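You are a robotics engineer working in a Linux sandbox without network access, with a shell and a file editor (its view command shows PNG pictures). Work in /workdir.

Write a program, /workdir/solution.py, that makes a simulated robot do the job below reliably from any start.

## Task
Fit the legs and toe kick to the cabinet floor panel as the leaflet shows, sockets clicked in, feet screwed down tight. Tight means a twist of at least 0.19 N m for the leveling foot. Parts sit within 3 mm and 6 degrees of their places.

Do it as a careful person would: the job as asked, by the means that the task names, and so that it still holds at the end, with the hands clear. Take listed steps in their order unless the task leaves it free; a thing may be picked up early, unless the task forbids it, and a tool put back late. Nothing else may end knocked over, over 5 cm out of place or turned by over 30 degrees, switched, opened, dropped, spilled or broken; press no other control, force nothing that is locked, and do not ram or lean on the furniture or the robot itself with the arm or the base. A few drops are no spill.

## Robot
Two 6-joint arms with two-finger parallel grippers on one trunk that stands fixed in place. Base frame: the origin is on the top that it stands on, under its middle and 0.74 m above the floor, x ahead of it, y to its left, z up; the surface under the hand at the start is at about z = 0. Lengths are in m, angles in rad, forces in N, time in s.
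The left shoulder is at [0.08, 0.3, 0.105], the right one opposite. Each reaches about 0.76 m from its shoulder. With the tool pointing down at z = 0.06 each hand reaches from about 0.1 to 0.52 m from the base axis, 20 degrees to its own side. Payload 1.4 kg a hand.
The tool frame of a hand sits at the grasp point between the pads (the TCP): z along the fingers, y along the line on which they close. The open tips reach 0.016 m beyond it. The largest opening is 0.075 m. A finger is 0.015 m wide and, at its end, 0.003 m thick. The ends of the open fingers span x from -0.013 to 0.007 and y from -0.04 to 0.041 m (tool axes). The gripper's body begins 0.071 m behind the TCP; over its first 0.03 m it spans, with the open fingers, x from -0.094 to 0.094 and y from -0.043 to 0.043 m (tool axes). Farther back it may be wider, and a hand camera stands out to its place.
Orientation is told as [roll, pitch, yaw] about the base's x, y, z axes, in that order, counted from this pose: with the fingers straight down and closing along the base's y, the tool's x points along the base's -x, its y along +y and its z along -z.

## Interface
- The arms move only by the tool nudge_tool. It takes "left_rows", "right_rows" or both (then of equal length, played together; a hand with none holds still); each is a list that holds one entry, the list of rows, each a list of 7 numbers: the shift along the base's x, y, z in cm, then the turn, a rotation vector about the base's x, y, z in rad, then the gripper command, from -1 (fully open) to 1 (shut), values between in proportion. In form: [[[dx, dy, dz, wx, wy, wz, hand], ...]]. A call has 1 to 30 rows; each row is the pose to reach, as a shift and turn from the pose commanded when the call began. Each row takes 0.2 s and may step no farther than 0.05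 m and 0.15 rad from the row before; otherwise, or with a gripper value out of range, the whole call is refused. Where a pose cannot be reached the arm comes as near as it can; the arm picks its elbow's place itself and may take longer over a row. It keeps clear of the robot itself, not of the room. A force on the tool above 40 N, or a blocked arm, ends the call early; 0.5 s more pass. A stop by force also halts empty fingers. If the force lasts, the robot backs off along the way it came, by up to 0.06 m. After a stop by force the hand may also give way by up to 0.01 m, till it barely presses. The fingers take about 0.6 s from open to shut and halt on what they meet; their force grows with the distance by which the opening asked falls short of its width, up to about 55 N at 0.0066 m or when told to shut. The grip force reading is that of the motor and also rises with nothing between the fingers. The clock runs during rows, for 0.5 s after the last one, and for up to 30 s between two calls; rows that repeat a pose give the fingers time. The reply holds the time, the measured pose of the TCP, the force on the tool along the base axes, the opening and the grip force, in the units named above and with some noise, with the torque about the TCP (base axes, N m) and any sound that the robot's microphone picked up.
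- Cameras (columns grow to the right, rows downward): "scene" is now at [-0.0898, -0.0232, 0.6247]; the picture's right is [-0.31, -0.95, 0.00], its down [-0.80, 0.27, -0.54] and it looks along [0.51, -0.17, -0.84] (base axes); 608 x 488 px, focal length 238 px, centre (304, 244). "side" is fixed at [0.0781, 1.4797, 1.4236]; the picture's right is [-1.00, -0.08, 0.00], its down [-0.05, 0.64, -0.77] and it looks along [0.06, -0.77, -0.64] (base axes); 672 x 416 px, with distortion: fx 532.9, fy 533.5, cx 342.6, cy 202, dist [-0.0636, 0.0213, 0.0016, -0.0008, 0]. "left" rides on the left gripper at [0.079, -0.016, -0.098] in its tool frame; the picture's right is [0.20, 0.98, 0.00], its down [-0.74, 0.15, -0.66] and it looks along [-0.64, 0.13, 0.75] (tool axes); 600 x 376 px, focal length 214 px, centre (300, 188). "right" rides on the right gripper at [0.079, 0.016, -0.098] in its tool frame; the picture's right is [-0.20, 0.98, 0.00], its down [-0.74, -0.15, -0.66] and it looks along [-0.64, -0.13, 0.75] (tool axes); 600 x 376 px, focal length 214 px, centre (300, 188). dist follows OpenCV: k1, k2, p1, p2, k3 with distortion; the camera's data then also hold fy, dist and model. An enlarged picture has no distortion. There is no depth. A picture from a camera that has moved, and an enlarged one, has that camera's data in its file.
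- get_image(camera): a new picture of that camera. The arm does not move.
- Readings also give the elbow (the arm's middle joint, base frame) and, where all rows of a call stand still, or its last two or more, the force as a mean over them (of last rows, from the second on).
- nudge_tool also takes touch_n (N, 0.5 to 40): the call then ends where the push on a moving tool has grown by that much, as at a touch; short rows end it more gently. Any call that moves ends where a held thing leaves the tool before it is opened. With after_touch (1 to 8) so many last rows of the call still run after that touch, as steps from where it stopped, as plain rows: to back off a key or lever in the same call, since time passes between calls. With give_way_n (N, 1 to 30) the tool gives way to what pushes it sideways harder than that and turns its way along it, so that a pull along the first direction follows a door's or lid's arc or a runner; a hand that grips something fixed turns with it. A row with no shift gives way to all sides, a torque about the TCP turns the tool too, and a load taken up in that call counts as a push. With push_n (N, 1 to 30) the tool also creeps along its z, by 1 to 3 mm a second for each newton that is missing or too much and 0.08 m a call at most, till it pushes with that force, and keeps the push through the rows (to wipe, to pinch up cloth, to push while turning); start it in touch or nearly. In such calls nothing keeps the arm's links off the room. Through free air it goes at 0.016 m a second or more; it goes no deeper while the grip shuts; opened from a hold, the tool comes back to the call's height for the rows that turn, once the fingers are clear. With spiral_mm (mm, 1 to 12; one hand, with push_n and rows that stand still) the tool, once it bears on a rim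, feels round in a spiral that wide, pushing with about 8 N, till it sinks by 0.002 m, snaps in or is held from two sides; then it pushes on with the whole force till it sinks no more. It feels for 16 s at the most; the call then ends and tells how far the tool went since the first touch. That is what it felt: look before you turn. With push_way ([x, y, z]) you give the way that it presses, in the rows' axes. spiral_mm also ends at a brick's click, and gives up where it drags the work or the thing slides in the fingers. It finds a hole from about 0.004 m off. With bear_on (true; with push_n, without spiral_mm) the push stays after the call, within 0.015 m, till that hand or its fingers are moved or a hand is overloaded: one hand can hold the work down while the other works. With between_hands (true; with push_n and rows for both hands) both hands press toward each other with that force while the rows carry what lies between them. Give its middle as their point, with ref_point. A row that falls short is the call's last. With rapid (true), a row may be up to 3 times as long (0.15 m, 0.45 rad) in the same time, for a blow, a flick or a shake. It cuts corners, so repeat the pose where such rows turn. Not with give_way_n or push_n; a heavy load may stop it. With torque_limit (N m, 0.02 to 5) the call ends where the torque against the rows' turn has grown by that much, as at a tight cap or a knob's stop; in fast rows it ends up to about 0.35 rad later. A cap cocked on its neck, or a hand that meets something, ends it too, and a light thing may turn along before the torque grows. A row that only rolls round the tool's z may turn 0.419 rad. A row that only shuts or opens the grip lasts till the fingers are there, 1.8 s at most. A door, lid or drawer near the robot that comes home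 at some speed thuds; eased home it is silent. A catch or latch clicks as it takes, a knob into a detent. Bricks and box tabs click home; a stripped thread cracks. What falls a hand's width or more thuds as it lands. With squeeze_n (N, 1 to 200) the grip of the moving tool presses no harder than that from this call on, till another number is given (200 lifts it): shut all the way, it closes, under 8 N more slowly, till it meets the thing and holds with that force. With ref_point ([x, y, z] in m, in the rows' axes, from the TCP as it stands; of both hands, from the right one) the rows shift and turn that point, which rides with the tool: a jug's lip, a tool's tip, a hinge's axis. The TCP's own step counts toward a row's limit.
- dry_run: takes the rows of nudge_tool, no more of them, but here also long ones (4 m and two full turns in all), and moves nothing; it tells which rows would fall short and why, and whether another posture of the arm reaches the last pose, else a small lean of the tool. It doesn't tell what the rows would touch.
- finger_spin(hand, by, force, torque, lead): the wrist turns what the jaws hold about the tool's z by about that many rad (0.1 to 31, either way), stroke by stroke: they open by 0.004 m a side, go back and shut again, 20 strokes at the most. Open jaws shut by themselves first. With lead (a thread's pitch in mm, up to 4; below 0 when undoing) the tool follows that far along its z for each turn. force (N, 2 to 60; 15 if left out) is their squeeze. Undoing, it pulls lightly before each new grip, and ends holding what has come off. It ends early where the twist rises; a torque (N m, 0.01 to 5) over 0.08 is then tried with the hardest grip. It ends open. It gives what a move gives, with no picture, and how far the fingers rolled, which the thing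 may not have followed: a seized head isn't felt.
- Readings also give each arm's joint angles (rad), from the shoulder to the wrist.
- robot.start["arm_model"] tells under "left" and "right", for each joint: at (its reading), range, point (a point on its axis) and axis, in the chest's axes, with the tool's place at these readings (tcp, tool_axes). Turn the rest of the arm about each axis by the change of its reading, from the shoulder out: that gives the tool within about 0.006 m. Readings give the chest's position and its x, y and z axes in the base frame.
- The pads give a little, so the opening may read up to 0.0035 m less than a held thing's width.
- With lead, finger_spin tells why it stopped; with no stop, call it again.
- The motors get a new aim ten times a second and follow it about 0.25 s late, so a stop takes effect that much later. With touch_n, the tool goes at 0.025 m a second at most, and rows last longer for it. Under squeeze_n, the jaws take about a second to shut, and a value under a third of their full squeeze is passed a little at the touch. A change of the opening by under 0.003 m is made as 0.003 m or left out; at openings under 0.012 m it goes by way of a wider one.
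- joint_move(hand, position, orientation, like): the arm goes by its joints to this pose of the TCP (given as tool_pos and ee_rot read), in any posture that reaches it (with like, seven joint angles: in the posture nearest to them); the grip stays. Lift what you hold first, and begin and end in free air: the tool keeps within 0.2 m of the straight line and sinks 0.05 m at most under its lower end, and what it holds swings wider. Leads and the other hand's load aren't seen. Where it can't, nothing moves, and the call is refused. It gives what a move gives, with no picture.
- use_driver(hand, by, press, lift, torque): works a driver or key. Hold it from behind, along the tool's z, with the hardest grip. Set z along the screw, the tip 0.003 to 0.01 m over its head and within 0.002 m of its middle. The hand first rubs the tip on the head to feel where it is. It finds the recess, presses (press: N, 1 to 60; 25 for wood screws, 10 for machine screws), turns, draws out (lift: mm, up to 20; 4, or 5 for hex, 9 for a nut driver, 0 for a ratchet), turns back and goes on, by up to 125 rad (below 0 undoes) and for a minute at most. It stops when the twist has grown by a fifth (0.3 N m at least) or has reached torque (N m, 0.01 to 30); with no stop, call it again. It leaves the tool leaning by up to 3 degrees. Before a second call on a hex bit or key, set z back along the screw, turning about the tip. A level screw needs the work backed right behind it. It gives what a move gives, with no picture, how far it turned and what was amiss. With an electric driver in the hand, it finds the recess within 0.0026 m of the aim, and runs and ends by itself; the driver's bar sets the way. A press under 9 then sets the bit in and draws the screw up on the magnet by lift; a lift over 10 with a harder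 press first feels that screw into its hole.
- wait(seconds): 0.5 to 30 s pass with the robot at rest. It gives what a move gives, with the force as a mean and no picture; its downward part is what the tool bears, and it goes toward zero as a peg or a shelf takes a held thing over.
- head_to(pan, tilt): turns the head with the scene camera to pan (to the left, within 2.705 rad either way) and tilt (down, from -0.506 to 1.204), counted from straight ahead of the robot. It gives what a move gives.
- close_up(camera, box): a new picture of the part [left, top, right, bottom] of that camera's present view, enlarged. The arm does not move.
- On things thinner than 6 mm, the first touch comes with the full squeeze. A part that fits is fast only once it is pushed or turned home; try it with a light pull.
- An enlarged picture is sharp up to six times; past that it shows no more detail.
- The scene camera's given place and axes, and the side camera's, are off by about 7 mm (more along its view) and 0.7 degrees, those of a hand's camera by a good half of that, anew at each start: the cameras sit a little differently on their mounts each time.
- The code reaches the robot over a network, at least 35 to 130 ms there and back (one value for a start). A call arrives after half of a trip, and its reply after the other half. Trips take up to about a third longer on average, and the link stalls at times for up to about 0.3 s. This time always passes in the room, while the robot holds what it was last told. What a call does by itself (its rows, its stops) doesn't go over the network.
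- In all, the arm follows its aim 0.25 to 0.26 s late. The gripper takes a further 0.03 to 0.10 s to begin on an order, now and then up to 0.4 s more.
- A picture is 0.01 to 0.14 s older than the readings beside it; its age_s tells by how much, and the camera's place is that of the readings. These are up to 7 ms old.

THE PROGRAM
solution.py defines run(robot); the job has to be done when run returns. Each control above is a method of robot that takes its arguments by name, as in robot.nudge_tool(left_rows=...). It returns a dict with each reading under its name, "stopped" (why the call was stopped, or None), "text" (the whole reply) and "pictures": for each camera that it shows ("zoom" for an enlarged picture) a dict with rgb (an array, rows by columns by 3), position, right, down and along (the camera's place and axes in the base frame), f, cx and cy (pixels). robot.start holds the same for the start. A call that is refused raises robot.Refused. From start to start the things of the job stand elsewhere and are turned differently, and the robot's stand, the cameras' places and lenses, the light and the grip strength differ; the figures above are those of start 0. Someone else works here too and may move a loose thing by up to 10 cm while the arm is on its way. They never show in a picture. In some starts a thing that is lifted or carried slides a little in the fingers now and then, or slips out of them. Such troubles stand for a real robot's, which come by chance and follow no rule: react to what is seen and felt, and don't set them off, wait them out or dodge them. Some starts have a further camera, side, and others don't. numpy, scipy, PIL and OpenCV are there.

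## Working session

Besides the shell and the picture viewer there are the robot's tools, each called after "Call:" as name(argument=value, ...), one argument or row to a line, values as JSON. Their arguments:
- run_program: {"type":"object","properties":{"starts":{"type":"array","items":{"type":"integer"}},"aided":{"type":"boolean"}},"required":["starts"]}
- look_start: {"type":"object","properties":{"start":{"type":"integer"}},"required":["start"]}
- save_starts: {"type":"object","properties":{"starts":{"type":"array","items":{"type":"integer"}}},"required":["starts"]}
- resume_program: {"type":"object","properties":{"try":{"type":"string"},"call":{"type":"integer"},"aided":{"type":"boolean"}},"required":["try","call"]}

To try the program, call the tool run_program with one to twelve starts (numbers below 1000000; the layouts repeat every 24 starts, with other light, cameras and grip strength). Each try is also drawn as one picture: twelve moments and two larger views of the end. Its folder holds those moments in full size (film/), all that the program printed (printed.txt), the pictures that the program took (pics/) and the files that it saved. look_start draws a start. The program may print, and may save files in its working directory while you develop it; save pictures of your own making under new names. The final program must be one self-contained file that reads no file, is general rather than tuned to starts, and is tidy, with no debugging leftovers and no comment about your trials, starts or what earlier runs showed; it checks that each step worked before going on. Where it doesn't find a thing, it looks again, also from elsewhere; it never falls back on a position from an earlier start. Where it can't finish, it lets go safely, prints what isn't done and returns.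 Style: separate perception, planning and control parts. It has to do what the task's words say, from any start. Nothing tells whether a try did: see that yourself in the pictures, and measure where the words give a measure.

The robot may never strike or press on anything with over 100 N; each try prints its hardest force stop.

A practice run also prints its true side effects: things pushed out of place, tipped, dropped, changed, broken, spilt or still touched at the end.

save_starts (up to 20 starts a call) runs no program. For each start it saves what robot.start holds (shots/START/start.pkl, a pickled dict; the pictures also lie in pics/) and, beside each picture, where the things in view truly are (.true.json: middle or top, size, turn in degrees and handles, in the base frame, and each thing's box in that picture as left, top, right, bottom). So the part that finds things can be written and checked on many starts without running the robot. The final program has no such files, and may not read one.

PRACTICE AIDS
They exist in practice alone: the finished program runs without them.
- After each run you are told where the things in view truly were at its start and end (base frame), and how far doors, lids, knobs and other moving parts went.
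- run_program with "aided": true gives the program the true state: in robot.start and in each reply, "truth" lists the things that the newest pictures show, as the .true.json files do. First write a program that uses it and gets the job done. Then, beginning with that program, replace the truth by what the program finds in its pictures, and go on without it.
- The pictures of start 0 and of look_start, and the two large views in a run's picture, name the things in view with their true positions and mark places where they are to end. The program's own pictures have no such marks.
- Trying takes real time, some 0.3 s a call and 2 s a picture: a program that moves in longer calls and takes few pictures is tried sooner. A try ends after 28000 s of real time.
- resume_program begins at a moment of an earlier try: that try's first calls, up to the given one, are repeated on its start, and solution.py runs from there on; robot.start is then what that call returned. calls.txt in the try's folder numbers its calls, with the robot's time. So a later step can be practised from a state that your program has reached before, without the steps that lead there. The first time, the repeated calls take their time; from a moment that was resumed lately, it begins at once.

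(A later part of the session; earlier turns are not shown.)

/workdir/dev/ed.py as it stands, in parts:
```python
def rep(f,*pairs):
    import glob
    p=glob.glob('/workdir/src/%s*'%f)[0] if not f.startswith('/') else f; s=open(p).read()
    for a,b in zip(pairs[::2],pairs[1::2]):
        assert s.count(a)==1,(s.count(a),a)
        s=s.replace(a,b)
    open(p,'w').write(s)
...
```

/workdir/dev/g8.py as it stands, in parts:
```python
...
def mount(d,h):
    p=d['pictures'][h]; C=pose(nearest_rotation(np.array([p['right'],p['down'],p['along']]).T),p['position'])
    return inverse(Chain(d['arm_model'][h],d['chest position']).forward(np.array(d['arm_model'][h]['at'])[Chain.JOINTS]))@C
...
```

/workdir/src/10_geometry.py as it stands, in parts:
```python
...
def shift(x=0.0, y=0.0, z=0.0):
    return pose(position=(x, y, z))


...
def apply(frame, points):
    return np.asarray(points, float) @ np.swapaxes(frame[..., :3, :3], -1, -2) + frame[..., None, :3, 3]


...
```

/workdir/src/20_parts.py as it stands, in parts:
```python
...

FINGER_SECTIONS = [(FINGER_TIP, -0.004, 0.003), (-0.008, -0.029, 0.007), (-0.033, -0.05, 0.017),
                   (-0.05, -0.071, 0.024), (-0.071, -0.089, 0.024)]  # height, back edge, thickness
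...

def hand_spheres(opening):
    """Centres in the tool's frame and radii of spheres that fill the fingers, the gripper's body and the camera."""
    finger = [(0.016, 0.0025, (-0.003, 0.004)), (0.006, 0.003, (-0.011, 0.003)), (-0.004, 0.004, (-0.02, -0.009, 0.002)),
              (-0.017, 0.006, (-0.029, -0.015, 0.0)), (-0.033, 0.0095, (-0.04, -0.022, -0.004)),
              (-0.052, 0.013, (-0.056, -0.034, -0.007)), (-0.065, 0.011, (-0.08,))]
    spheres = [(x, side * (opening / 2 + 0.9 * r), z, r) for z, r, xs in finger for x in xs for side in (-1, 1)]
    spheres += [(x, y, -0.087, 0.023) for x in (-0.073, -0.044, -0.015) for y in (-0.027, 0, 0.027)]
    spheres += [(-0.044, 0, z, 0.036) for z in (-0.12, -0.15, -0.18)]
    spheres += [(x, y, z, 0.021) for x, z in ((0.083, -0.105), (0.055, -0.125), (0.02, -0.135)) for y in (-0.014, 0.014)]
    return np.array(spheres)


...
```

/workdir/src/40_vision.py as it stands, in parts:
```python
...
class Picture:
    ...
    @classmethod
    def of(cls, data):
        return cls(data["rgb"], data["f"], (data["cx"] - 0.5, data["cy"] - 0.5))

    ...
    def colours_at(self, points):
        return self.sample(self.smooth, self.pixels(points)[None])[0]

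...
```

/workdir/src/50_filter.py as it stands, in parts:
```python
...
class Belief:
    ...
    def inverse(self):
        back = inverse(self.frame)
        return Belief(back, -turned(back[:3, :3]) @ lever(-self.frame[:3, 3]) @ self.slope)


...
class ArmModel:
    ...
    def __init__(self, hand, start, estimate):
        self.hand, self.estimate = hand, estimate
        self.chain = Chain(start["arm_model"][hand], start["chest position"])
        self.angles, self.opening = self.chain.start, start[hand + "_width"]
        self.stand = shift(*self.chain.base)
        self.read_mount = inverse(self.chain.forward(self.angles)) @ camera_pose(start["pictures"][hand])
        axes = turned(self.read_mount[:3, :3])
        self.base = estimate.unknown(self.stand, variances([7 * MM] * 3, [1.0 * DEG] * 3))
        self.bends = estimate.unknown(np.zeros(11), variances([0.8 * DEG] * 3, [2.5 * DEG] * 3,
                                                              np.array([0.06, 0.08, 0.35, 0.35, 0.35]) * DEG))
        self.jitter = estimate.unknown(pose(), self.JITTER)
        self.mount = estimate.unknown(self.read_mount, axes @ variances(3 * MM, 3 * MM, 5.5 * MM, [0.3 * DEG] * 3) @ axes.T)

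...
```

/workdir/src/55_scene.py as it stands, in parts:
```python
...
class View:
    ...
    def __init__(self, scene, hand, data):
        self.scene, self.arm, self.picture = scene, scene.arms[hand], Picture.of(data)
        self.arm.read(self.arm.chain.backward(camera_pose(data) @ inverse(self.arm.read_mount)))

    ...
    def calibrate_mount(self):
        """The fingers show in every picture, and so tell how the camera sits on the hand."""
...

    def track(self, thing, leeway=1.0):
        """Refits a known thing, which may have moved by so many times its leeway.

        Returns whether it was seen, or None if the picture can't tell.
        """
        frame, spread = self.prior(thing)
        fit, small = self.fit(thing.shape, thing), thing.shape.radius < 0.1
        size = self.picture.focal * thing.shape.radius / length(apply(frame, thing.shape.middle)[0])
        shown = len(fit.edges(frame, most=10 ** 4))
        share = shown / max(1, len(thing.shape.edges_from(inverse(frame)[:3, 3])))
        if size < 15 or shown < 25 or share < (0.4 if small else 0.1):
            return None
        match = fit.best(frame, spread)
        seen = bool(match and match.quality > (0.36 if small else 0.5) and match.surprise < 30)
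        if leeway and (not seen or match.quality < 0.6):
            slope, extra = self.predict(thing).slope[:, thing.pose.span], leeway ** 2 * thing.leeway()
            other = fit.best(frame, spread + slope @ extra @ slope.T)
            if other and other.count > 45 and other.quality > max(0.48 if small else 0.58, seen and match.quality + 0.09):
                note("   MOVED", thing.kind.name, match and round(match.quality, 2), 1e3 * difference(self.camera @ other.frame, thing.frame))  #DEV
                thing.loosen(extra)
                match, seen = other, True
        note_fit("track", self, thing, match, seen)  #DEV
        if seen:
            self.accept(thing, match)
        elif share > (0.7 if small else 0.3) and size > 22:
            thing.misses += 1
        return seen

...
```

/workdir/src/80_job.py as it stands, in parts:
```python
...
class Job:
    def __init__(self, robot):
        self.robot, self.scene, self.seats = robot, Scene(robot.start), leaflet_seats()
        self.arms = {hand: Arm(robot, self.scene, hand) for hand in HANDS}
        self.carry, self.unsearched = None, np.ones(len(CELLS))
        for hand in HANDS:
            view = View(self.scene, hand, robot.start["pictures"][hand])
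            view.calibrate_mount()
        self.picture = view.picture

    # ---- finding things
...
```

View /workdir/pics/a.png

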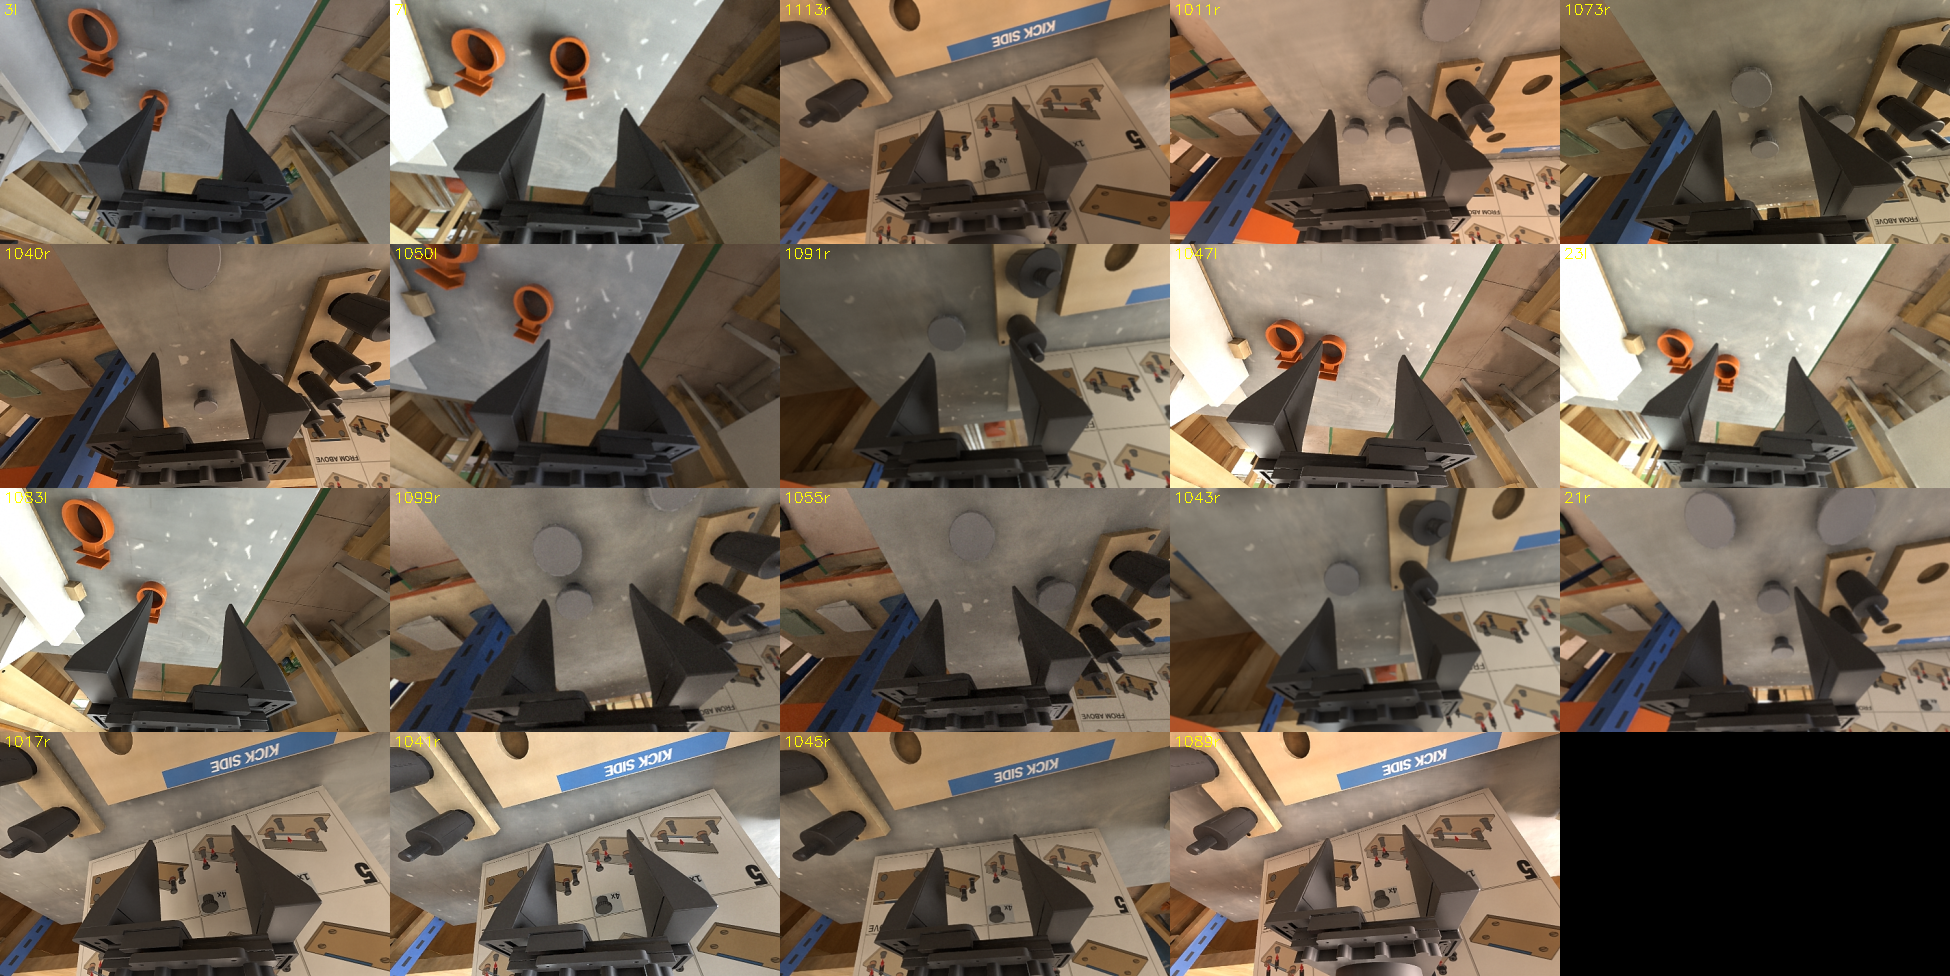

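```bash
cd /workdir/dev; cat > e1.py <<'E'
from ed import *
rep('40','''    def of(cls, data):
        return cls(data["rgb"], data["f"], (data["cx"] - 0.5, data["cy"] - 0.5))''','''    def of(cls, data, gains=1.0):
        return cls(data["rgb"] * np.float32(gains), data["f"], (data["cx"] - 0.5, data["cy"] - 0.5))''')
rep('20','''def hand_spheres(opening):''','''def finger_patches(opening):
    """Points in the tool's frame on the faces of both fingers that the hand's camera sees."""
    heights = np.linspace(-0.02, -0.045, 8)
    front = [(0.0055, 0.003 - share * (0.3 * z + 0.004), z) for z in heights for share in (0, 0.5, 1)]
    inner = [(x, 0, z) for z in heights for x in (0, -0.007, -0.014)]
    return np.vstack([np.multiply(front + inner, (1, side, 1)) + side * opening / 2 * Y for side in (-1, 1)])


def hand_spheres(opening):''',
'''FINGER_SECTIONS =''','''FINGER_TINT = np.array([1.1, 1.0, 0.88])  # their grey in the workshop's warm light
FINGER_SECTIONS =''')
rep('50','''        self.stand = shift(*self.chain.base)
''','''        self.stand, self.colour_gains = shift(*self.chain.base), np.ones(3)
''')
rep('55','''        self.scene, self.arm, self.picture = scene, scene.arms[hand], Picture.of(data)
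''','''        self.scene, self.arm = scene, scene.arms[hand]
        self.picture = Picture.of(data, self.arm.colour_gains)
''','''    def track(self, thing, leeway=1.0):''','''    def balance_colours(self):
        """The fingers are grey, and so tell the camera's colour cast."""
        colours = self.picture.colours_at(apply(inverse(self.arm.mount.value), finger_patches(self.arm.opening))) + 1
        gains = FINGER_TINT / np.median(colours / colours[:, 1:2], axis=0)
        self.arm.colour_gains *= gains / gains.mean()

    def track(self, thing, leeway=1.0):''')
rep('80','''            view.calibrate_mount()
''','''            view.calibrate_mount()
            view.balance_colours()
''')
E
python e1.py; cat ed.py; cd ..; cat src/60_planning.py src/65_grips.py
```

```text
def rep(f,*pairs):
    import glob
    p=glob.glob('/workdir/src/%s*'%f)[0] if not f.startswith('/') else f; s=open(p).read()
    for a,b in zip(pairs[::2],pairs[1::2]):
        assert s.count(a)==1,(s.count(a),a)
        s=s.replace(a,b)
    open(p,'w').write(s)
def cut(f,start,end,new):
    import glob
    p=glob.glob('/workdir/src/%s*'%f)[0]; s=open(p).read()
    assert s.count(start)==1,(s.count(start),start)
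    a=s.index(start); b=s.index(end,a+1) if end else len(s)
    open(p,'w').write(s[:a]+new+s[b:])


# ======================================================================================
# Planning: free space, paths and viewpoints
# ======================================================================================

FAR = 0.05
TRAVEL_MARGIN = 0.018
SLIDE = 0.018  # how far a load may slide down in the fingers unnoticed
JOINT_WEIGHTS = np.array([1.0, 1.0, 1.0, 0.5, 0.5, 0.3])
WRIST = 9


def remoteness(postures, others):
    """How far each posture is from the nearest of the others."""
    return np.min(length((postures[:, None] - np.reshape(others, (-1, 6))) * JOINT_WEIGHTS), axis=1, initial=np.inf)


def link_spheres(joints):
    """Spheres along the upper arm, the forearm and, from the index WRIST on, the wrist."""
    spans = [(1, 2, (0.15, 0.4, 0.7, 1.0), 0.04), (2, 3, (0.2, 0.4, 0.6, 0.8, 1.0), 0.04), (3, 4, (0.5, 1.0), 0.04)]
    centres = [(1 - t) * joints[..., a, :] + t * joints[..., b, :] for a, b, ts, _ in spans for t in ts]
    return np.stack(centres, axis=-2), np.array([radius for _, _, ts, radius in spans for _ in ts])


def arm_spheres(arm, postures, on_tool):
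    tools, joints = arm.frames(postures)
    centres, radii = link_spheres(joints)
    return np.concatenate([centres, apply(tools, on_tool[:, :3])], axis=-2), np.r_[radii, on_tool[:, 3]]


class Space:
    """The room that one arm has, with its fingers this far apart and perhaps with a load in them."""

    def __init__(self, scene, hand, opening, load=None, but=(), extra=(), alone=False, slide=0.0):
        self.arm, self.on_tool, self.refusals = scene.arms[hand], hand_spheres(opening), scene.refusals[hand]
        if load:
            skin = load.shape.skin()
            skin = apply(load.pose.value, np.vstack([skin, skin[skin[:, 2] < 0.015] - slide * Z]))
            self.on_tool = np.vstack([self.on_tool, np.c_[skin, np.zeros(len(skin))]])
        self.bodies = [(shape, pose()) for shape in (TABLE, SURROUNDINGS, MAST)] + list(extra)
        self.bodies += scene.bodies(but=[load, *but])
        self.bases = [arm.base.value for arm in scene.arms.values()]
        other = next(arm for arm in scene.arms.values() if arm is not self.arm)
        self.other = None if alone else arm_spheres(other, other.angles, hand_spheres(other.opening)[-24:])

    def clearances(self, postures):
        """For each posture, the gap to each body, counted up to FAR."""
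        centres, radii = arm_spheres(self.arm, postures, self.on_tool)
        gaps = [self.gap(shape, frame, centres[:, 1:], radii[1:]) for shape, frame in self.bodies]
        gaps.append(self.own_gap(centres, radii))
        if self.other:
            gaps.append(self.sphere_gap(centres, radii, self.other[0][None], self.other[1] + 0.01))
        return np.minimum(np.transpose(gaps), FAR)

    def own_gap(self, centres, radii):
        """The gap from the hand to the arms' bases and to its upper arm."""
        gaps = [self.gap(ARM_BASE, frame, centres[:, WRIST:], radii[WRIST:]) for frame in self.bases]
        return np.min(gaps + [self.sphere_gap(centres[:, WRIST + 2:], radii[WRIST + 2:], centres[:, :3], radii[:3])], axis=0)

    @staticmethod
    def gap(shape, frame, centres, radii):
        near = length(centres - apply(frame, shape.middle)) < shape.radius + radii + FAR
        gaps = np.full(near.shape, FAR + radii.max())
        if near.any():
            gaps[near] = shape.distance(apply(inverse(frame), centres[near]))
        return (gaps - radii).min(axis=1)

    @staticmethod
    def sphere_gap(centres, radii, others, other_radii):
        gaps = [(length(centres - others[:, k:k + 1]) - radii).min(axis=1) - radius for k, radius in enumerate(other_radii)]
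        return np.min(gaps, axis=0)

    def path(self, goal, random):
        """Postures that lead from the present one to the goal, by straight moves of the joints."""
        ends = np.array([self.arm.angles, goal])
        end_gaps, end_tools = self.clearances(ends), self.arm.frames(ends)[0]

        def free(postures, margin):
            away = length(self.arm.frames(postures)[0][:, None, :3, 3] - end_tools[:, :3, 3])
            needed = np.minimum(margin, (end_gaps - 1.5 * MM + 0.15 * away[..., None]).min(axis=1))
            return np.all(self.clearances(postures) >= needed, axis=1)

        def free_between(a, b, margin):
            return free(np.linspace(a, b, 3 + int(length((b - a) * JOINT_WEIGHTS) / 0.03)), margin).all()

        if free_between(*ends, TRAVEL_MARGIN):
            return [goal]
        for margin, count in ((TRAVEL_MARGIN, 400), (TRAVEL_MARGIN, 1500), (0.6 * TRAVEL_MARGIN, 3000)):
            nodes = self.detours(ends, count, random)
            nodes = np.vstack([ends, nodes[free(nodes, margin + 3 * MM)][:250]])
            route = shortest_route(nodes, lambda a, b: free_between(a, b, margin))
            if route:
                return route
        raise Setback("no free path")

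    def detours(self, ends, count, random):
        """Reachable postures scattered round the straight way, mostly above it."""
        between = ends[0] + np.clip(random.uniform(-0.2, 1.2, (count, 1)), 0, 1) * (ends[1] - ends[0])
        tools = self.arm.frames(between)[0]
        scatter = random.normal(size=(count, 6)) * (0.07, 0.07, 0.05, 0.2, 0.2, 0.5) + (0, 0, 0.05, 0, 0, 0)
        scatter *= random.uniform(0.3, 1.3, (count, 1))
        postures = self.arm.postures(pose(rot(scatter[:, 3:]) @ tools[:, :3, :3], tools[:, :3, 3] + scatter[:, :3]))
        return postures[(self.arm.chain.slack(postures) > 0.08) & (remoteness(postures, self.refusals) > 0.2)]


def shortest_route(nodes, is_free):
    """A chain of short links from the first node to the second, with its corners cut where they can be.

    Only the links that it would use are tested; nodes whose links turn out blocked are shunned ever more.
    """
    costs = length((nodes[:, None] - nodes) * JOINT_WEIGHTS) ** 2.5 + 0.02
    link_is_free = functools.cache(lambda a, b: is_free(nodes[a], nodes[b]))
    for _ in range(400):
        before = dijkstra(costs, indices=0, return_predecessors=True)[1]
        if before[1] < 0:
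            break
        route = [1]
        while route[0]:
            route.insert(0, before[route[0]])
        blocked = [link for link in zip(route, route[1:]) if not link_is_free(*link)]
        for link in blocked:
            costs[link] = costs[link[::-1]] = np.inf
            costs[:, link] *= 1.3
        if not blocked:
            kept = [0]
            while kept[-1] != 1:
                kept.append(next(node for node in route[::-1] if link_is_free(kept[-1], node)))
            return list(nodes[kept[1:]])
    return None


def tool_over(arm, bearing, reach, height, tilt=0.0, roll=0.0):
    """Tool poses in polar terms about the arm's base; the tilt leans the fingers outward."""
    place = pose(rot(-np.multiply.outer(tilt, Y)), np.multiply.outer(reach, X) + np.multiply.outer(height, Z))
    return arm.stand @ spin(bearing) @ place @ spin(roll) @ pose(TOOL_DOWN)


def viewpoints(scene, hand):
    """Free postures high over the table, drawn at random, and the camera's poses there."""
    arm = scene.arms[hand]
    draws = scene.random.uniform((-1.9, 0.12, 0.15, -0.1, -1.7), (1.9, 0.33, 0.26, 0.7, 1.7), (900, 5))
    postures = arm.postures(tool_over(arm, *draws.T))
    postures = postures[(arm.chain.slack(postures) > 0.1) & (remoteness(postures, scene.refusals[hand]) > 0.2)]
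    space = Space(scene, hand, MAX_OPENING, extra=[(UNSEEN, pose())], alone=True)
    postures = postures[space.clearances(postures).min(axis=1) > TRAVEL_MARGIN]
    return postures, arm.frames(postures)[0] @ arm.mount.value


def in_plain_view(picture, points):
    """Which of these points, in the camera's frame, lie well inside the picture and away from the fingers."""
    columns, rows = np.moveaxis(picture.pixels(points) / picture.size, -1, 0)
    return picture.shows(points, 25) & ((rows < 0.42) | (abs(columns - 0.5) > 0.3) & (rows < 0.7))


def viewpoints_on_cells(scene, hand, picture, wanted):
    """Postures from which the hand's camera shows much of the wanted cells, each with its worth."""
    arm, (postures, cameras) = scene.arms[hand], viewpoints(scene, hand)
    points = apply(inverse(cameras), CELLS + 0.025 * Z)
    steep = length(CELLS[:, :2] - cameras[:, None, :2, 3]) < 1.5 * cameras[:, None, 2, 3]
    sharp = np.clip((0.5 - length(points)) / 0.12, 0, 1)
    effort = (1 + 0.15 * remoteness(postures, arm.angles)) / np.clip(remoteness(postures, scene.viewpoints[hand]), 0.1, 0.6)
    likely = np.argsort(-((in_plain_view(picture, points) * steep * sharp) @ wanted) / effort)[:12]
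    return [((scene.cells_in_sight(arm, cameras[k], picture) > 0.9) * sharp[k] @ wanted / effort[k], hand, postures[k])
            for k in likely]


def viewpoints_on_end(scene, hand, picture, end):
    """Postures from which the hand's camera shows this end of the board from the side, each with its worth."""
    arm, (postures, cameras) = scene.arms[hand], viewpoints(scene, hand)
    upright = apply(end, np.linspace(BOARD_END.high, BOARD_END.high * (1, 1, 0.2), 8))
    points, sights = apply(inverse(cameras), upright), upright.mean(axis=0) - cameras[:, :3, 3]
    worths = in_plain_view(picture, points).all(axis=1) * np.sqrt(abs(sights @ end[:3, 0])) / length(sights) ** 2
    worths *= length(np.cross(sights, end[:3, 1])) / length(sights) / (1 + 0.1 * remoteness(postures, arm.angles))
    fits = {k: EdgeFit(picture, None, scene.blockers(arm, cameras[k], scene.board)) for k in np.argsort(-worths)[:12]}
    return [(worths[k] * fit.unblocked(points[k]).mean() ** 2, hand, postures[k]) for k, fit in fits.items() if worths[k]]


# ======================================================================================
# Planning: grips and hand-overs
# ======================================================================================

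GRIP_STEP = 10 * DEG
LEANS = np.arange(-40, 41, 10) * DEG


def jaw_opening(kind):
    return min(MAX_OPENING, kind.width + (0.016 if kind is CLIP else 0.024))


def grips_on(kind):
    """Tool poses in the part's frame, by turn about its axis and by lean, and what each costs in itself."""
    turns = np.array([-90, 90]) * DEG if kind is BOARD else np.arange(0, 2 * np.pi - 1e-6, GRIP_STEP)
    leaning = pose(rot(np.outer(LEANS, Y)) @ TOOL_DOWN) @ shift(*-PAD)
    grips = shift(z=kind.grip_height) @ spin(turns)[:, None] @ leaning
    spheres = hand_spheres(kind.width + 0.004)
    gaps = (kind.shape.distance(apply(grips, spheres[:, :3])) - spheres[:, 3]).min(axis=-1)
    if kind is CLIP:
        spheres = np.vstack([hand_spheres(opening) for opening in np.linspace(kind.width, jaw_opening(kind), 4)])
        slot = Shape(kind.shape.solids[1:])
        gaps = np.minimum(gaps, (slot.distance(apply(grips, spheres[:, :3])) - spheres[:, 3]).min(axis=-1) - 5 * MM)
    return grips, np.where(gaps > 0, (LEANS / (25 * DEG)) ** 2, np.inf)


GRIPS = {kind: grips_on(kind) for kind in KINDS if kind.width}


def pose_costs(space, tools, rise, committed=False):
    """How awkward it is to come straight down to each of these tool poses; infinite if it can't be done.

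    A hand that is committed to its grip may use the reserve that was planned in.
    """
    least_slack, least_gap = (0.02, -4 * MM) if committed else (0.06, 1 * MM)
    flat = tools.reshape(-1, 4, 4)
    postures = space.arm.postures(raised(flat, np.array([[0], [0.5], [1]]) * rise))
    slack = space.arm.chain.slack(postures).min(axis=0)
    refused = remoteness(postures[0], space.refusals)
    costs, reached = np.full(len(flat), np.inf), (slack > least_slack) & (refused > 0.08)
    if reached.any():
        gaps = space.clearances(postures[:, reached].reshape(-1, 6)).reshape(3, reached.sum(), -1).min(axis=0)
        cramped = np.sum(np.maximum(0, 1 - gaps / 0.02) ** 2, axis=1)
        strained = np.maximum(0, 1 - slack[reached] / 0.45) ** 2 + np.maximum(0, 1 - refused[reached] / 0.4)
        effort = remoteness(postures[2, reached], space.arm.angles)
        costs[reached] = np.where(gaps.min(axis=1) > least_gap, 4 * cramped + 3 * strained + 0.5 * effort, np.inf)
    return costs.reshape(tools.shape[:-2])


def is_hidden(space, tools, point):
    """For each tool pose, whether something stands between the hand's camera and the point."""
    eyes = (tools @ space.arm.mount.value)[..., None, :3, 3]
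    line = (point + np.linspace(0.1, 0.8, 12)[:, None] * (eyes - point)).reshape(-1, 12, 3)
    gaps = [space.gap(shape, frame, line, np.zeros(12)) for shape, frame in space.bodies]
    return (np.min(gaps, axis=0) < 4 * MM).reshape(tools.shape[:-2])


def grip_costs(scene, hand, thing, frame, any_turn=False):
    """The cost of each grip on a part at this pose; with any_turn, at the best of the poses that look the same."""
    kind, (grips, _) = thing.kind, GRIPS[thing.kind]
    space = Space(scene, hand, jaw_opening(kind), but=[thing], alone=True)
    costs = pose_costs(space, frame @ grips, kind.rise) + scene.random.uniform(0, scene.whim, grips.shape[:2])
    if any_turn:
        stride = int(round(kind.period / (2 * np.pi) * len(grips)))
        costs = np.min([np.roll(costs, k, axis=0) for k in range(0, len(grips), stride)], axis=0)
        return costs if thing.spin_known or kind is CLIP else (costs + np.minimum(costs, 20).mean(axis=0)) / 2
    return costs + 2.5 * is_hidden(space, raised(frame @ grips, kind.rise), apply(frame, kind.shape.middle)[0])


class Carry:
    """One hand takes a part with this grip and brings it to the goal: its seat if final, else a stop on the way."""

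    def __init__(self, hand, thing, grip, goal, cost, final):
        self.hand, self.thing, self.grip, self.goal, self.cost, self.final = hand, thing, grip, goal, cost, final
        self.tools = [goal @ grip] if thing.held else [thing.frame @ grip, goal @ grip]
        self.pushes = [0] * (len(self.tools) - 1) + [thing.kind.forces[0] if final else 0]


def cheapest(plans):
    return min((plan for plan in plans if plan and np.isfinite(plan.cost)), key=lambda plan: plan.cost, default=None)


def best_grip(kind, costs):
    grips, own = GRIPS[kind]
    return grips.reshape(-1, 4, 4)[np.argmin(costs + own)], np.min(costs + own)


def plan_arrival(scene, hand, thing, grip, goals, final, cost=0.0):
    """The carry to the handiest of these goals, with any turn that leaves the part looking the same."""
    goals = np.reshape(goals, (-1, 1, 4, 4)) @ spin(np.arange(0, 2 * np.pi - 1e-6, thing.kind.period))
    space = Space(scene, hand, jaw_opening(thing.kind), but=[thing], alone=True)
    costs = pose_costs(space, goals @ grip, thing.kind.rise, committed=thing.held)
    return Carry(hand, thing, grip, goals.reshape(-1, 4, 4)[costs.argmin()], cost, final) if np.isfinite(costs).any() else None


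def plan_carry(scene, hand, thing, goal, final=True):
    if thing.held:
        return plan_arrival(scene, hand, thing, inverse(thing.pose.value), goal, final)
    costs = grip_costs(scene, hand, thing, thing.frame)
    if np.isfinite(costs).any():
        grip, cost = best_grip(thing.kind, costs + grip_costs(scene, hand, thing, goal, any_turn=True))
        return cheapest([plan_arrival(scene, hand, thing, grip, goal, final, cost)])
    return None


def free_spots(scene, thing, hands):
    """Places on the table or the panel where a part can stand clear of all else, the handiest first."""
    spots = np.array(list(itertools.product(np.arange(0.1, 0.5, 0.02), np.arange(-0.5, 0.5, 0.02), [0.0])))
    on_panel = apply(inverse(scene.panel.frame), spots)
    over = np.all(abs(on_panel[:, :2]) < (0.12 - 0.03, 0.19 - 0.03), axis=1)
    over &= length(on_panel[:, None, :2] - HOLES).min(axis=1) > 0.055
    spots[over, 2] = PANEL_TOP
    bodies = scene.bodies(but=[thing]) + [(MAST, pose())] + [(ARM_BASE, arm.base.value) for arm in scene.arms.values()]
    room = np.min([np.where(over & (shape is PANEL.shape), 1.0, shape.distance(apply(inverse(frame), spots + 0.01 * Z)))
                   for shape, frame in bodies], axis=0)
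    reach = np.max([length(spots[:, :2] - scene.arms[hand].chain.base) for hand in hands], axis=0)
    order = np.argsort(np.maximum(reach, 0.3) - np.minimum(room, 0.09))
    return apart([shift(*spot) for spot in spots[order][room[order] > 0.055][:150]], 0.035)


def plan_hand_over(scene, thing, goal):
    """A carry to a stop from which a hand, most often the other one, can take the part on to the goal."""
    own = GRIPS[thing.kind][1]
    takes = {hand: grip_costs(scene, hand, thing, thing.frame) for hand in HANDS}
    gives = {hand: grip_costs(scene, hand, thing, goal, any_turn=True) + own for hand in HANDS}
    options = []
    for first, second in itertools.product(HANDS, HANDS):
        if np.isinf(takes[first]).all() or np.isinf(gives[second]).all():
            continue
        for spot in free_spots(scene, thing, (first, second))[:4]:
            puts, retakes = (grip_costs(scene, hand, thing, spot) for hand in (first, second))
            for k in range(len(own)):
                onward = (np.roll(retakes, -k, axis=0) + gives[second]).min()
                stop = spot @ spin(2 * np.pi * k / len(own))
                grip, cost = best_grip(thing.kind, takes[first] + np.roll(puts, -k, axis=0))
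                options.append(Carry(first, thing, grip, stop, 3 + max(cost, onward) + 0.3 * min(cost, onward), final=False))
    return cheapest(options)


class Drag:
    """Shut fingers reach into a clip's ring with this grip, and slide it along the run to where it has more room."""

    OPENING = 0.012

    def __init__(self, hand, thing, grip, run, cost):
        self.hand, self.thing, self.grip, self.run, self.cost = hand, thing, grip, run, cost
        self.tools, self.pushes = [thing.frame @ grip, shift(*run) @ thing.frame @ grip], [0, 0]


def plan_drag(scene, clip):
    tips = pose(rot(np.outer(LEANS[abs(LEANS) < 25 * DEG], Y)) @ TOOL_DOWN) @ shift(z=-FINGER_TIP)
    grips = (shift(z=0.011) @ spin(np.arange(0, 360, 20) * DEG)[:, None] @ tips).reshape(-1, 4, 4)
    skin, options = apply(clip.frame, clip.shape.skin()), []
    for hand, run in itertools.product(HANDS, ring(0.045, 0, 12)):
        swept = skin + np.linspace(0, 1, 5)[:, None, None] * run
        gaps = np.array([shape.distance(apply(inverse(frame), swept)).min(axis=1) for shape, frame in scene.bodies([clip])])
        if np.all(gaps > np.minimum(gaps[:, :1], 0.01) - 1 * MM):
            space, tools = Space(scene, hand, Drag.OPENING, but=[clip], alone=True), clip.frame @ grips
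            costs = sum(pose_costs(space, shift(*at) @ tools, CLIP.rise) for at in (0 * run, run))
            costs += 3 * (1 - abs(grips[:, 2, 2])) / 0.06 + 10 * np.sum(np.maximum(0, 1 - gaps[:, -1] / 0.06) ** 2)
            options.append(Drag(hand, clip, grips[costs.argmin()], run, costs.min()))
    return cheapest(options)


def is_hemmed_in(scene, thing):
    return min((grip_costs(scene, hand, thing, thing.frame) + GRIPS[thing.kind][1]).min() for hand in HANDS) > 7 + scene.whim


def plan_fitting(scene, things, goal):
    """The best first carry, or drag, for bringing one of these parts to the goal."""
    if all(thing.kind is CLIP and is_hemmed_in(scene, thing) for thing in things):
        drag = cheapest(plan_drag(scene, thing) for thing in things)
        if drag:
            return drag
    direct = cheapest(plan_carry(scene, hand, thing, goal) for hand in HANDS for thing in things)
    if direct and direct.cost < 11:
        return direct
    nearest = sorted(things, key=lambda thing: length(thing.frame[:3, 3] - goal[:3, 3]))
    hand_overs = filter(None, (plan_hand_over(scene, thing, goal) for thing in nearest if thing.kind is not BOARD))
    return cheapest([direct, next(hand_overs, None)])


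def plan_putting_down(scene, hand, thing):
    """A carry that takes a held part, gripped as it is, to a free spot."""
    stops = np.array(free_spots(scene, thing, [hand])[:12])[:, None] @ spin(np.arange(0, thing.kind.period, 20 * DEG))
    return plan_arrival(scene, hand, thing, inverse(thing.pose.value), stops, final=False)


class Strokes:
    """A hand screws a foot down by turning through these grips, again and again."""

    def __init__(self, hand, foot, grips, cost):
        self.hand, self.grip, self.sweep, self.cost = hand, grips[0], (len(grips) - 1) * GRIP_STEP, cost
        self.tools, self.pushes = foot @ grips[[0, len(grips) // 2, -1]], [0, 0, 0]


def plan_strokes(scene, foot):
    grips, own = GRIPS[FOOT]
    frame, options = foot.frame @ shift(z=-THREAD_LENGTH), []
    for hand in HANDS:
        space = Space(scene, hand, MAX_OPENING, but=[foot], alone=True)
        costs = pose_costs(space, frame @ grips, THREAD_LENGTH + 0.02) + own
        for first, leaning in np.argwhere(np.isfinite(costs)):
            turns = (first - np.arange(len(grips))) % len(grips)
            turns = turns[:np.isinf(costs[turns, leaning]).argmax()]
            for count in range(4, len(turns) + 1):
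                cost = np.sum(0.3 * costs[turns[:count], leaning] / count) + 60 / count
                options.append(Strokes(hand, frame, grips[turns[:count], leaning], cost))
    return cheapest(options)
```

```bash
cd /workdir; cat src/75_joints.py; grep -E "turned|foot |FITTED|SETBACK" runs/039_start89/out.txt | grep -v "track\|try " | cut -c1-200 | tail -60
```

```text
# ======================================================================================
# Control: making the joints
# ======================================================================================

JOLT = variances(0.3 * MM, 0.3 * MM, 0, 0, 0, 0.1 * DEG)


class Joint:
    """Puts the part that an arm holds over a seat into it."""

    BEATS = np.arange(24)
    SWELL = np.r_[np.linspace(0.2, 1, 20), 0.8, 0.4, 0, 0]
    STIR = 2.6 * SWELL[:, None] * np.c_[np.cos(1.05 * BEATS), np.sin(1.05 * BEATS), 0 * BEATS]
    WAG = 2.5 * DEG * SWELL * np.sin(0.65 * BEATS)

    def __init__(self, arm, seat, turn, look):
        self.arm, self.part, self.seat, self.turn, self.look = arm, arm.load, seat, turn, look

    @property
    def home(self):
        return self.arm.scene.panel.frame @ self.seat.on_panel @ self.turn

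    @property
    def height(self):
        return self.part.frame[2, 3] - self.home[2, 3]

    @property
    def offset(self):
        return (self.part.frame[:3, 3] - self.home[:3, 3]) * (1, 1, 0)

    @property
    def sunk(self):
        note("   at", 1e3 * difference(self.part.frame, raised(self.home, self.seat.depth)))  #DEV
        return self.seat.depth - self.height

    def tool(self, height, offset=np.zeros(3), turn=0.0):
        """The tool's poses with the part so high over its place, and shifted and turned."""
        steps = np.broadcast_arrays(offset + np.multiply.outer(height, Z), np.multiply.outer(turn, Z))
        return nudged(self.home, np.concatenate(steps, axis=-1)) @ inverse(self.part.pose.value)

    def rehearse(self):
        """Makes the downward stroke just short of the rim till the arm hits its mark, and looks from there."""
        for _ in range(3):
            miss = self.arm.descend(self.tool(self.seat.depth + 6 * MM))
            if length(miss[:2]) < 1.1 * MM and abs(miss[2]) < 1.5 * MM:
                break
        self.look()

    def stir(self, offset, force):
        self.arm.send(self.arm.pushing(self.tool(self.height - 1 * MM, offset, self.WAG), force, self.STIR))
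        self.arm.scene.panel.loosen(4 * JOLT)

    def enter(self, aside):
        """Sets the part on the opening and, unless it sinks in at once, stirs it about there under a light push."""
        arm = self.arm
        arm.descend(self.tool(self.seat.depth - self.seat.lead_in, aside), self.seat.lead_in + 0.02, free=False)
        arm.scene.panel.loosen(JOLT)
        if self.sunk < 4.8 * MM:
            arm.send(arm.pushing(self.tool(self.height - np.array([0, 1, 2, 2]) * MM, self.offset), np.array([3, 5, 5, 5])))
        if self.sunk < 3.8 * MM:
            self.stir(aside, 5.0)
        return self.sunk > 2.4 * MM

    def line_up(self):
        """The clips leave the board free along its length: it is eased up and down till it is right there too."""
        for _ in range(4):
            if abs(self.offset @ self.home[:3, 1]) > 0.8 * MM and self.height < 6 * MM:
                self.arm.descend(self.tool(3 * MM), 0.010)
                self.arm.lower(self.tool(0.0))
                note("   lined up", 1e3 * self.offset)  #DEV

    def press(self, force):
        arm = self.arm
        arm.heard = ""
        with contextlib.suppress(Stopped):
            arm.lower(self.tool(0.0))
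            arm.send(arm.pushing(self.tool(np.zeros(8)), force * np.array([2, 4, 6, 7, 8, 8, 8, 8]) / 8))
            arm.send(arm.pushing(self.tool(np.zeros(3)), force * np.array([3, 2, 1]) / 4))
        arm.send(arm.postures(self.tool(np.zeros(2), self.offset)))
        note("   pushed", force, 1e3 * difference(self.part.frame, self.home), arm.heard)  #DEV

    def push_home(self):
        """Pushes the part ever harder, as long as it is in its opening.  Returns whether it went home."""
        for force in self.part.kind.forces:
            self.press(force)
            if "snap" in self.arm.heard if self.seat.clicks else self.height < 3.5 * MM:
                return True
            self.look()
            if length(self.offset * self.seat.guided) > 3 * MM or self.sunk < 2 * MM:
                break
            if self.height < 1.3 * MM and lean(self.part.frame) < 3 * DEG:
                return True
            self.stir(np.zeros(3), 6.0)
        return False

    def make(self):
        for attempt in range(5):
            self.rehearse()
            if self.enter(attempt * 0.35 * MM * (spin(2.4 * attempt) @ np.r_[X, 0])[:3]) and self.push_home():
                return self.line_up() if self.part.kind is BOARD else None
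            self.arm.rise(self.sunk + 0.012)
            if self.arm.adrift:
                self.arm.anchor()
            self.look()
        raise Setback(f"the {self.part.kind.name} doesn't go in")


class Thread:
    """Screws a foot down its stud stroke by stroke, in short steps near the end, till the wrist feels it tight."""

    TIGHT = 0.28
    GAP = 0.072

    def __init__(self, arm, foot, strokes):
        self.arm, self.foot, self.grip, self.sweep = arm, foot, strokes.grip, strokes.sweep
        self.running, self.strained = [0.12], 0.0

    @property
    def height(self):
        return self.foot.pose.value[2, 3] - (FLANGE_TOP + POST_SHOULDER)

    def tools(self, angles):
        """The tool's poses so far into a stroke."""
        upright = pose(self.arm.scene.panel.frame[:3, :3], self.foot.frame[:3, 3])
        return upright @ spin(-angles) @ self.grip

    def turn(self, start, end):
        """Turns the gripped foot on, and returns by how much the twist exceeds that of a running thread."""
        angles = np.linspace(start, end, 1 + int(np.ceil((end - start) / 0.13)))[1:]
        self.arm.send(self.arm.pushing(raised(self.tools(angles), -angles * THREAD_PITCH / (2 * np.pi)), 2.0))
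        excess = self.arm.twist - np.median(self.running)
        if excess < 0.1:
            self.running.append(self.arm.twist)
        self.strained = self.strained + end - start if excess > 0.7 * self.TIGHT else 0.0
        note("   turned", round(end, 2), "h %.1f" % (1e3 * self.height), self.arm.twist, round(excess, 2), self.arm.heard)  #DEV
        return excess

    def stroke(self):
        """Returns the angle that the foot was turned by, and whether it is tight."""
        far = self.height - self.sweep * THREAD_PITCH / (2 * np.pi) > 1.5 * MM
        angle, step = 0.0, self.sweep if far else 0.2
        while angle < self.sweep - 1e-6:
            start, angle = angle, min(self.sweep, angle + step)
            excess = self.turn(start, angle)
            if excess > self.TIGHT or self.strained > 0.5:
                return angle, True
            step = float(np.clip(self.TIGHT + 0.03 - excess, 0.06, 0.2))
        return angle, False

    def tighten(self):
        arm = self.arm
        for _ in range(int(45 / self.sweep)):
            arm.set_grip(1.0)
            if not arm.holds(FOOT):
                raise Setback("the fingers missed the foot")
            angle, tight = self.stroke()
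            arm.send(arm.postures(self.tools(np.array([angle] * 2))), grip_command(self.GAP))
            self.foot.pose.value = raised(self.foot.pose.value, -angle * THREAD_PITCH / (2 * np.pi))
            self.foot.loosen(variances(0.2 * MM, 0.2 * MM, 0.7 * MM, 0, 0, 0))
            arm.scene.panel.loosen(JOLT)
            arm.send(arm.spaced(arm.postures(self.tools(np.linspace(angle, 0, 9))), 0.035))
            arm.look().track_all()
            note("   foot", tight, 1e3 * self.height)  #DEV
            if tight and self.height < 3 * MM:
                return
            if tight:
                raise Setback("the foot jams before it is down")
        raise Setback("the foot doesn't get tight")
[727 1748s]    turned 0.6 h 2.2 0.15 0.03 
[728 1750s]    turned 0.8 h 2.2 0.17 0.05 
[729 1752s]    turned 1.0 h 2.2 0.13 0.01 
[730 1754s]    turned 1.2 h 2.2 0.15 0.03 
[731 1757s]    turned 1.4 h 2.2 0.14 0.02 
[732 1759s]    turned 1.6 h 2.2 0.16 0.04 
[733 1761s]    turned 1.8 h 2.2 0.12 -0.01 
[734 1764s]    turned 2.0 h 2.2 0.12 -0.01 
[735 1766s]    turned 2.2 h 2.2 0.09 -0.03 
[736 1768s]    turned 2.4 h 2.2 0.1 -0.02 
[737 1770s]    turned 2.6 h 2.2 0.1 -0.02 
[738 1772s]    turned 2.62 h 2.2 0.09 -0.03 
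[741 1778s]    foot False 0.901516173784922
[743 1784s]    turned 0.2 h 0.9 0.12 0.0 
[744 1786s]    turned 0.4 h 0.9 0.12 0.0 
[745 1789s]    turned 0.6 h 0.9 0.23 0.11 
[746 1791s]    turned 0.8 h 0.9 0.39 0.27 
[747 1793s]    turned 0.86 h 0.9 0.34 0.22 
[748 1794s]    turned 0.95 h 0.9 0.43 0.31 
[751 1798s]    foot True 0.6461947388298472
[754 1799s] CARRY right leveling foot [ 0.08 -0.48 -0.  ] [ 0.22 -0.31  0.11] True 3.8129837818203 [ -24.37   -8.87 -138.22]
[785 1849s] FITTED leveling foot [ 0.12  0.24  0.1   1.4  15.09  1.06]
[792 1863s]    turned 1.92 h 9.4 0.18 0.06 
[795 1869s]    foot False 8.478972311542737
[797 1881s]    turned 1.92 h 8.5 0.07 -0.08 
[800 1885s]    foot False 7.608105786185426
[802 1899s]    turned 1.92 h 7.6 0.11 -0.01 
[805 1903s]    foot False 6.653456823071558
[807 1916s]    turned 1.92 h 6.7 0.12 0.01 
[810 1921s]    foot False 5.848079211767248
[812 1933s]    turned 1.92 h 5.8 0.11 -0.01 
[815 1937s]    foot False 4.890932532681247
[817 1947s]    turned 1.92 h 4.9 0.15 0.04 
[820 1951s]    foot False 3.9260004201407686
[822 1962s]    turned 1.92 h 3.9 0.03 -0.09 
[825 1966s]    foot False 3.0922305656529705
[827 1978s]    turned 1.92 h 3.1 0.11 -0.0 
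[830 1982s]    foot False 2.186561755717187
[832 1988s]    turned 0.2 h 2.2 0.14 0.03 
[833 1991s]    turned 0.4 h 2.2 0.11 -0.0 
[834 1994s]    turned 0.6 h 2.2 0.13 0.02 
[835 1996s]    turned 0.8 h 2.2 0.09 -0.02 
[836 1999s]    turned 1.0 h 2.2 0.12 0.01 
[837 2001s]    turned 1.2 h 2.2 0.12 0.01 
[838 2004s]    turned 1.4 h 2.2 0.11 -0.01 
[839 2006s]    turned 1.6 h 2.2 0.16 0.05 
[840 2009s]    turned 1.8 h 2.2 0.13 0.01 
[841 2011s]    turned 1.92 h 2.2 0.12 0.0 
[844 2015s]    foot False 1.4354334091273429
[846 2019s]    turned 0.2 h 1.4 0.18 0.06 
[847 2022s]    turned 0.4 h 1.4 0.17 0.05 
[848 2024s]    turned 0.6 h 1.4 0.06 -0.06 
[849 2026s]    turned 0.8 h 1.4 0.13 0.01 
[850 2029s]    turned 1.0 h 1.4 0.13 0.01 
[851 2032s]    turned 1.2 h 1.4 0.12 0.0 
[852 2034s]    turned 1.4 h 1.4 0.13 0.01 
[853 2037s]    turned 1.6 h 1.4 0.24 0.12 
[854 2040s]    turned 1.79 h 1.4 0.37 0.25 
[855 2042s]    turned 1.85 h 1.4 0.43 0.31 
[858 2046s]    foot True 0.7148703632811754
```

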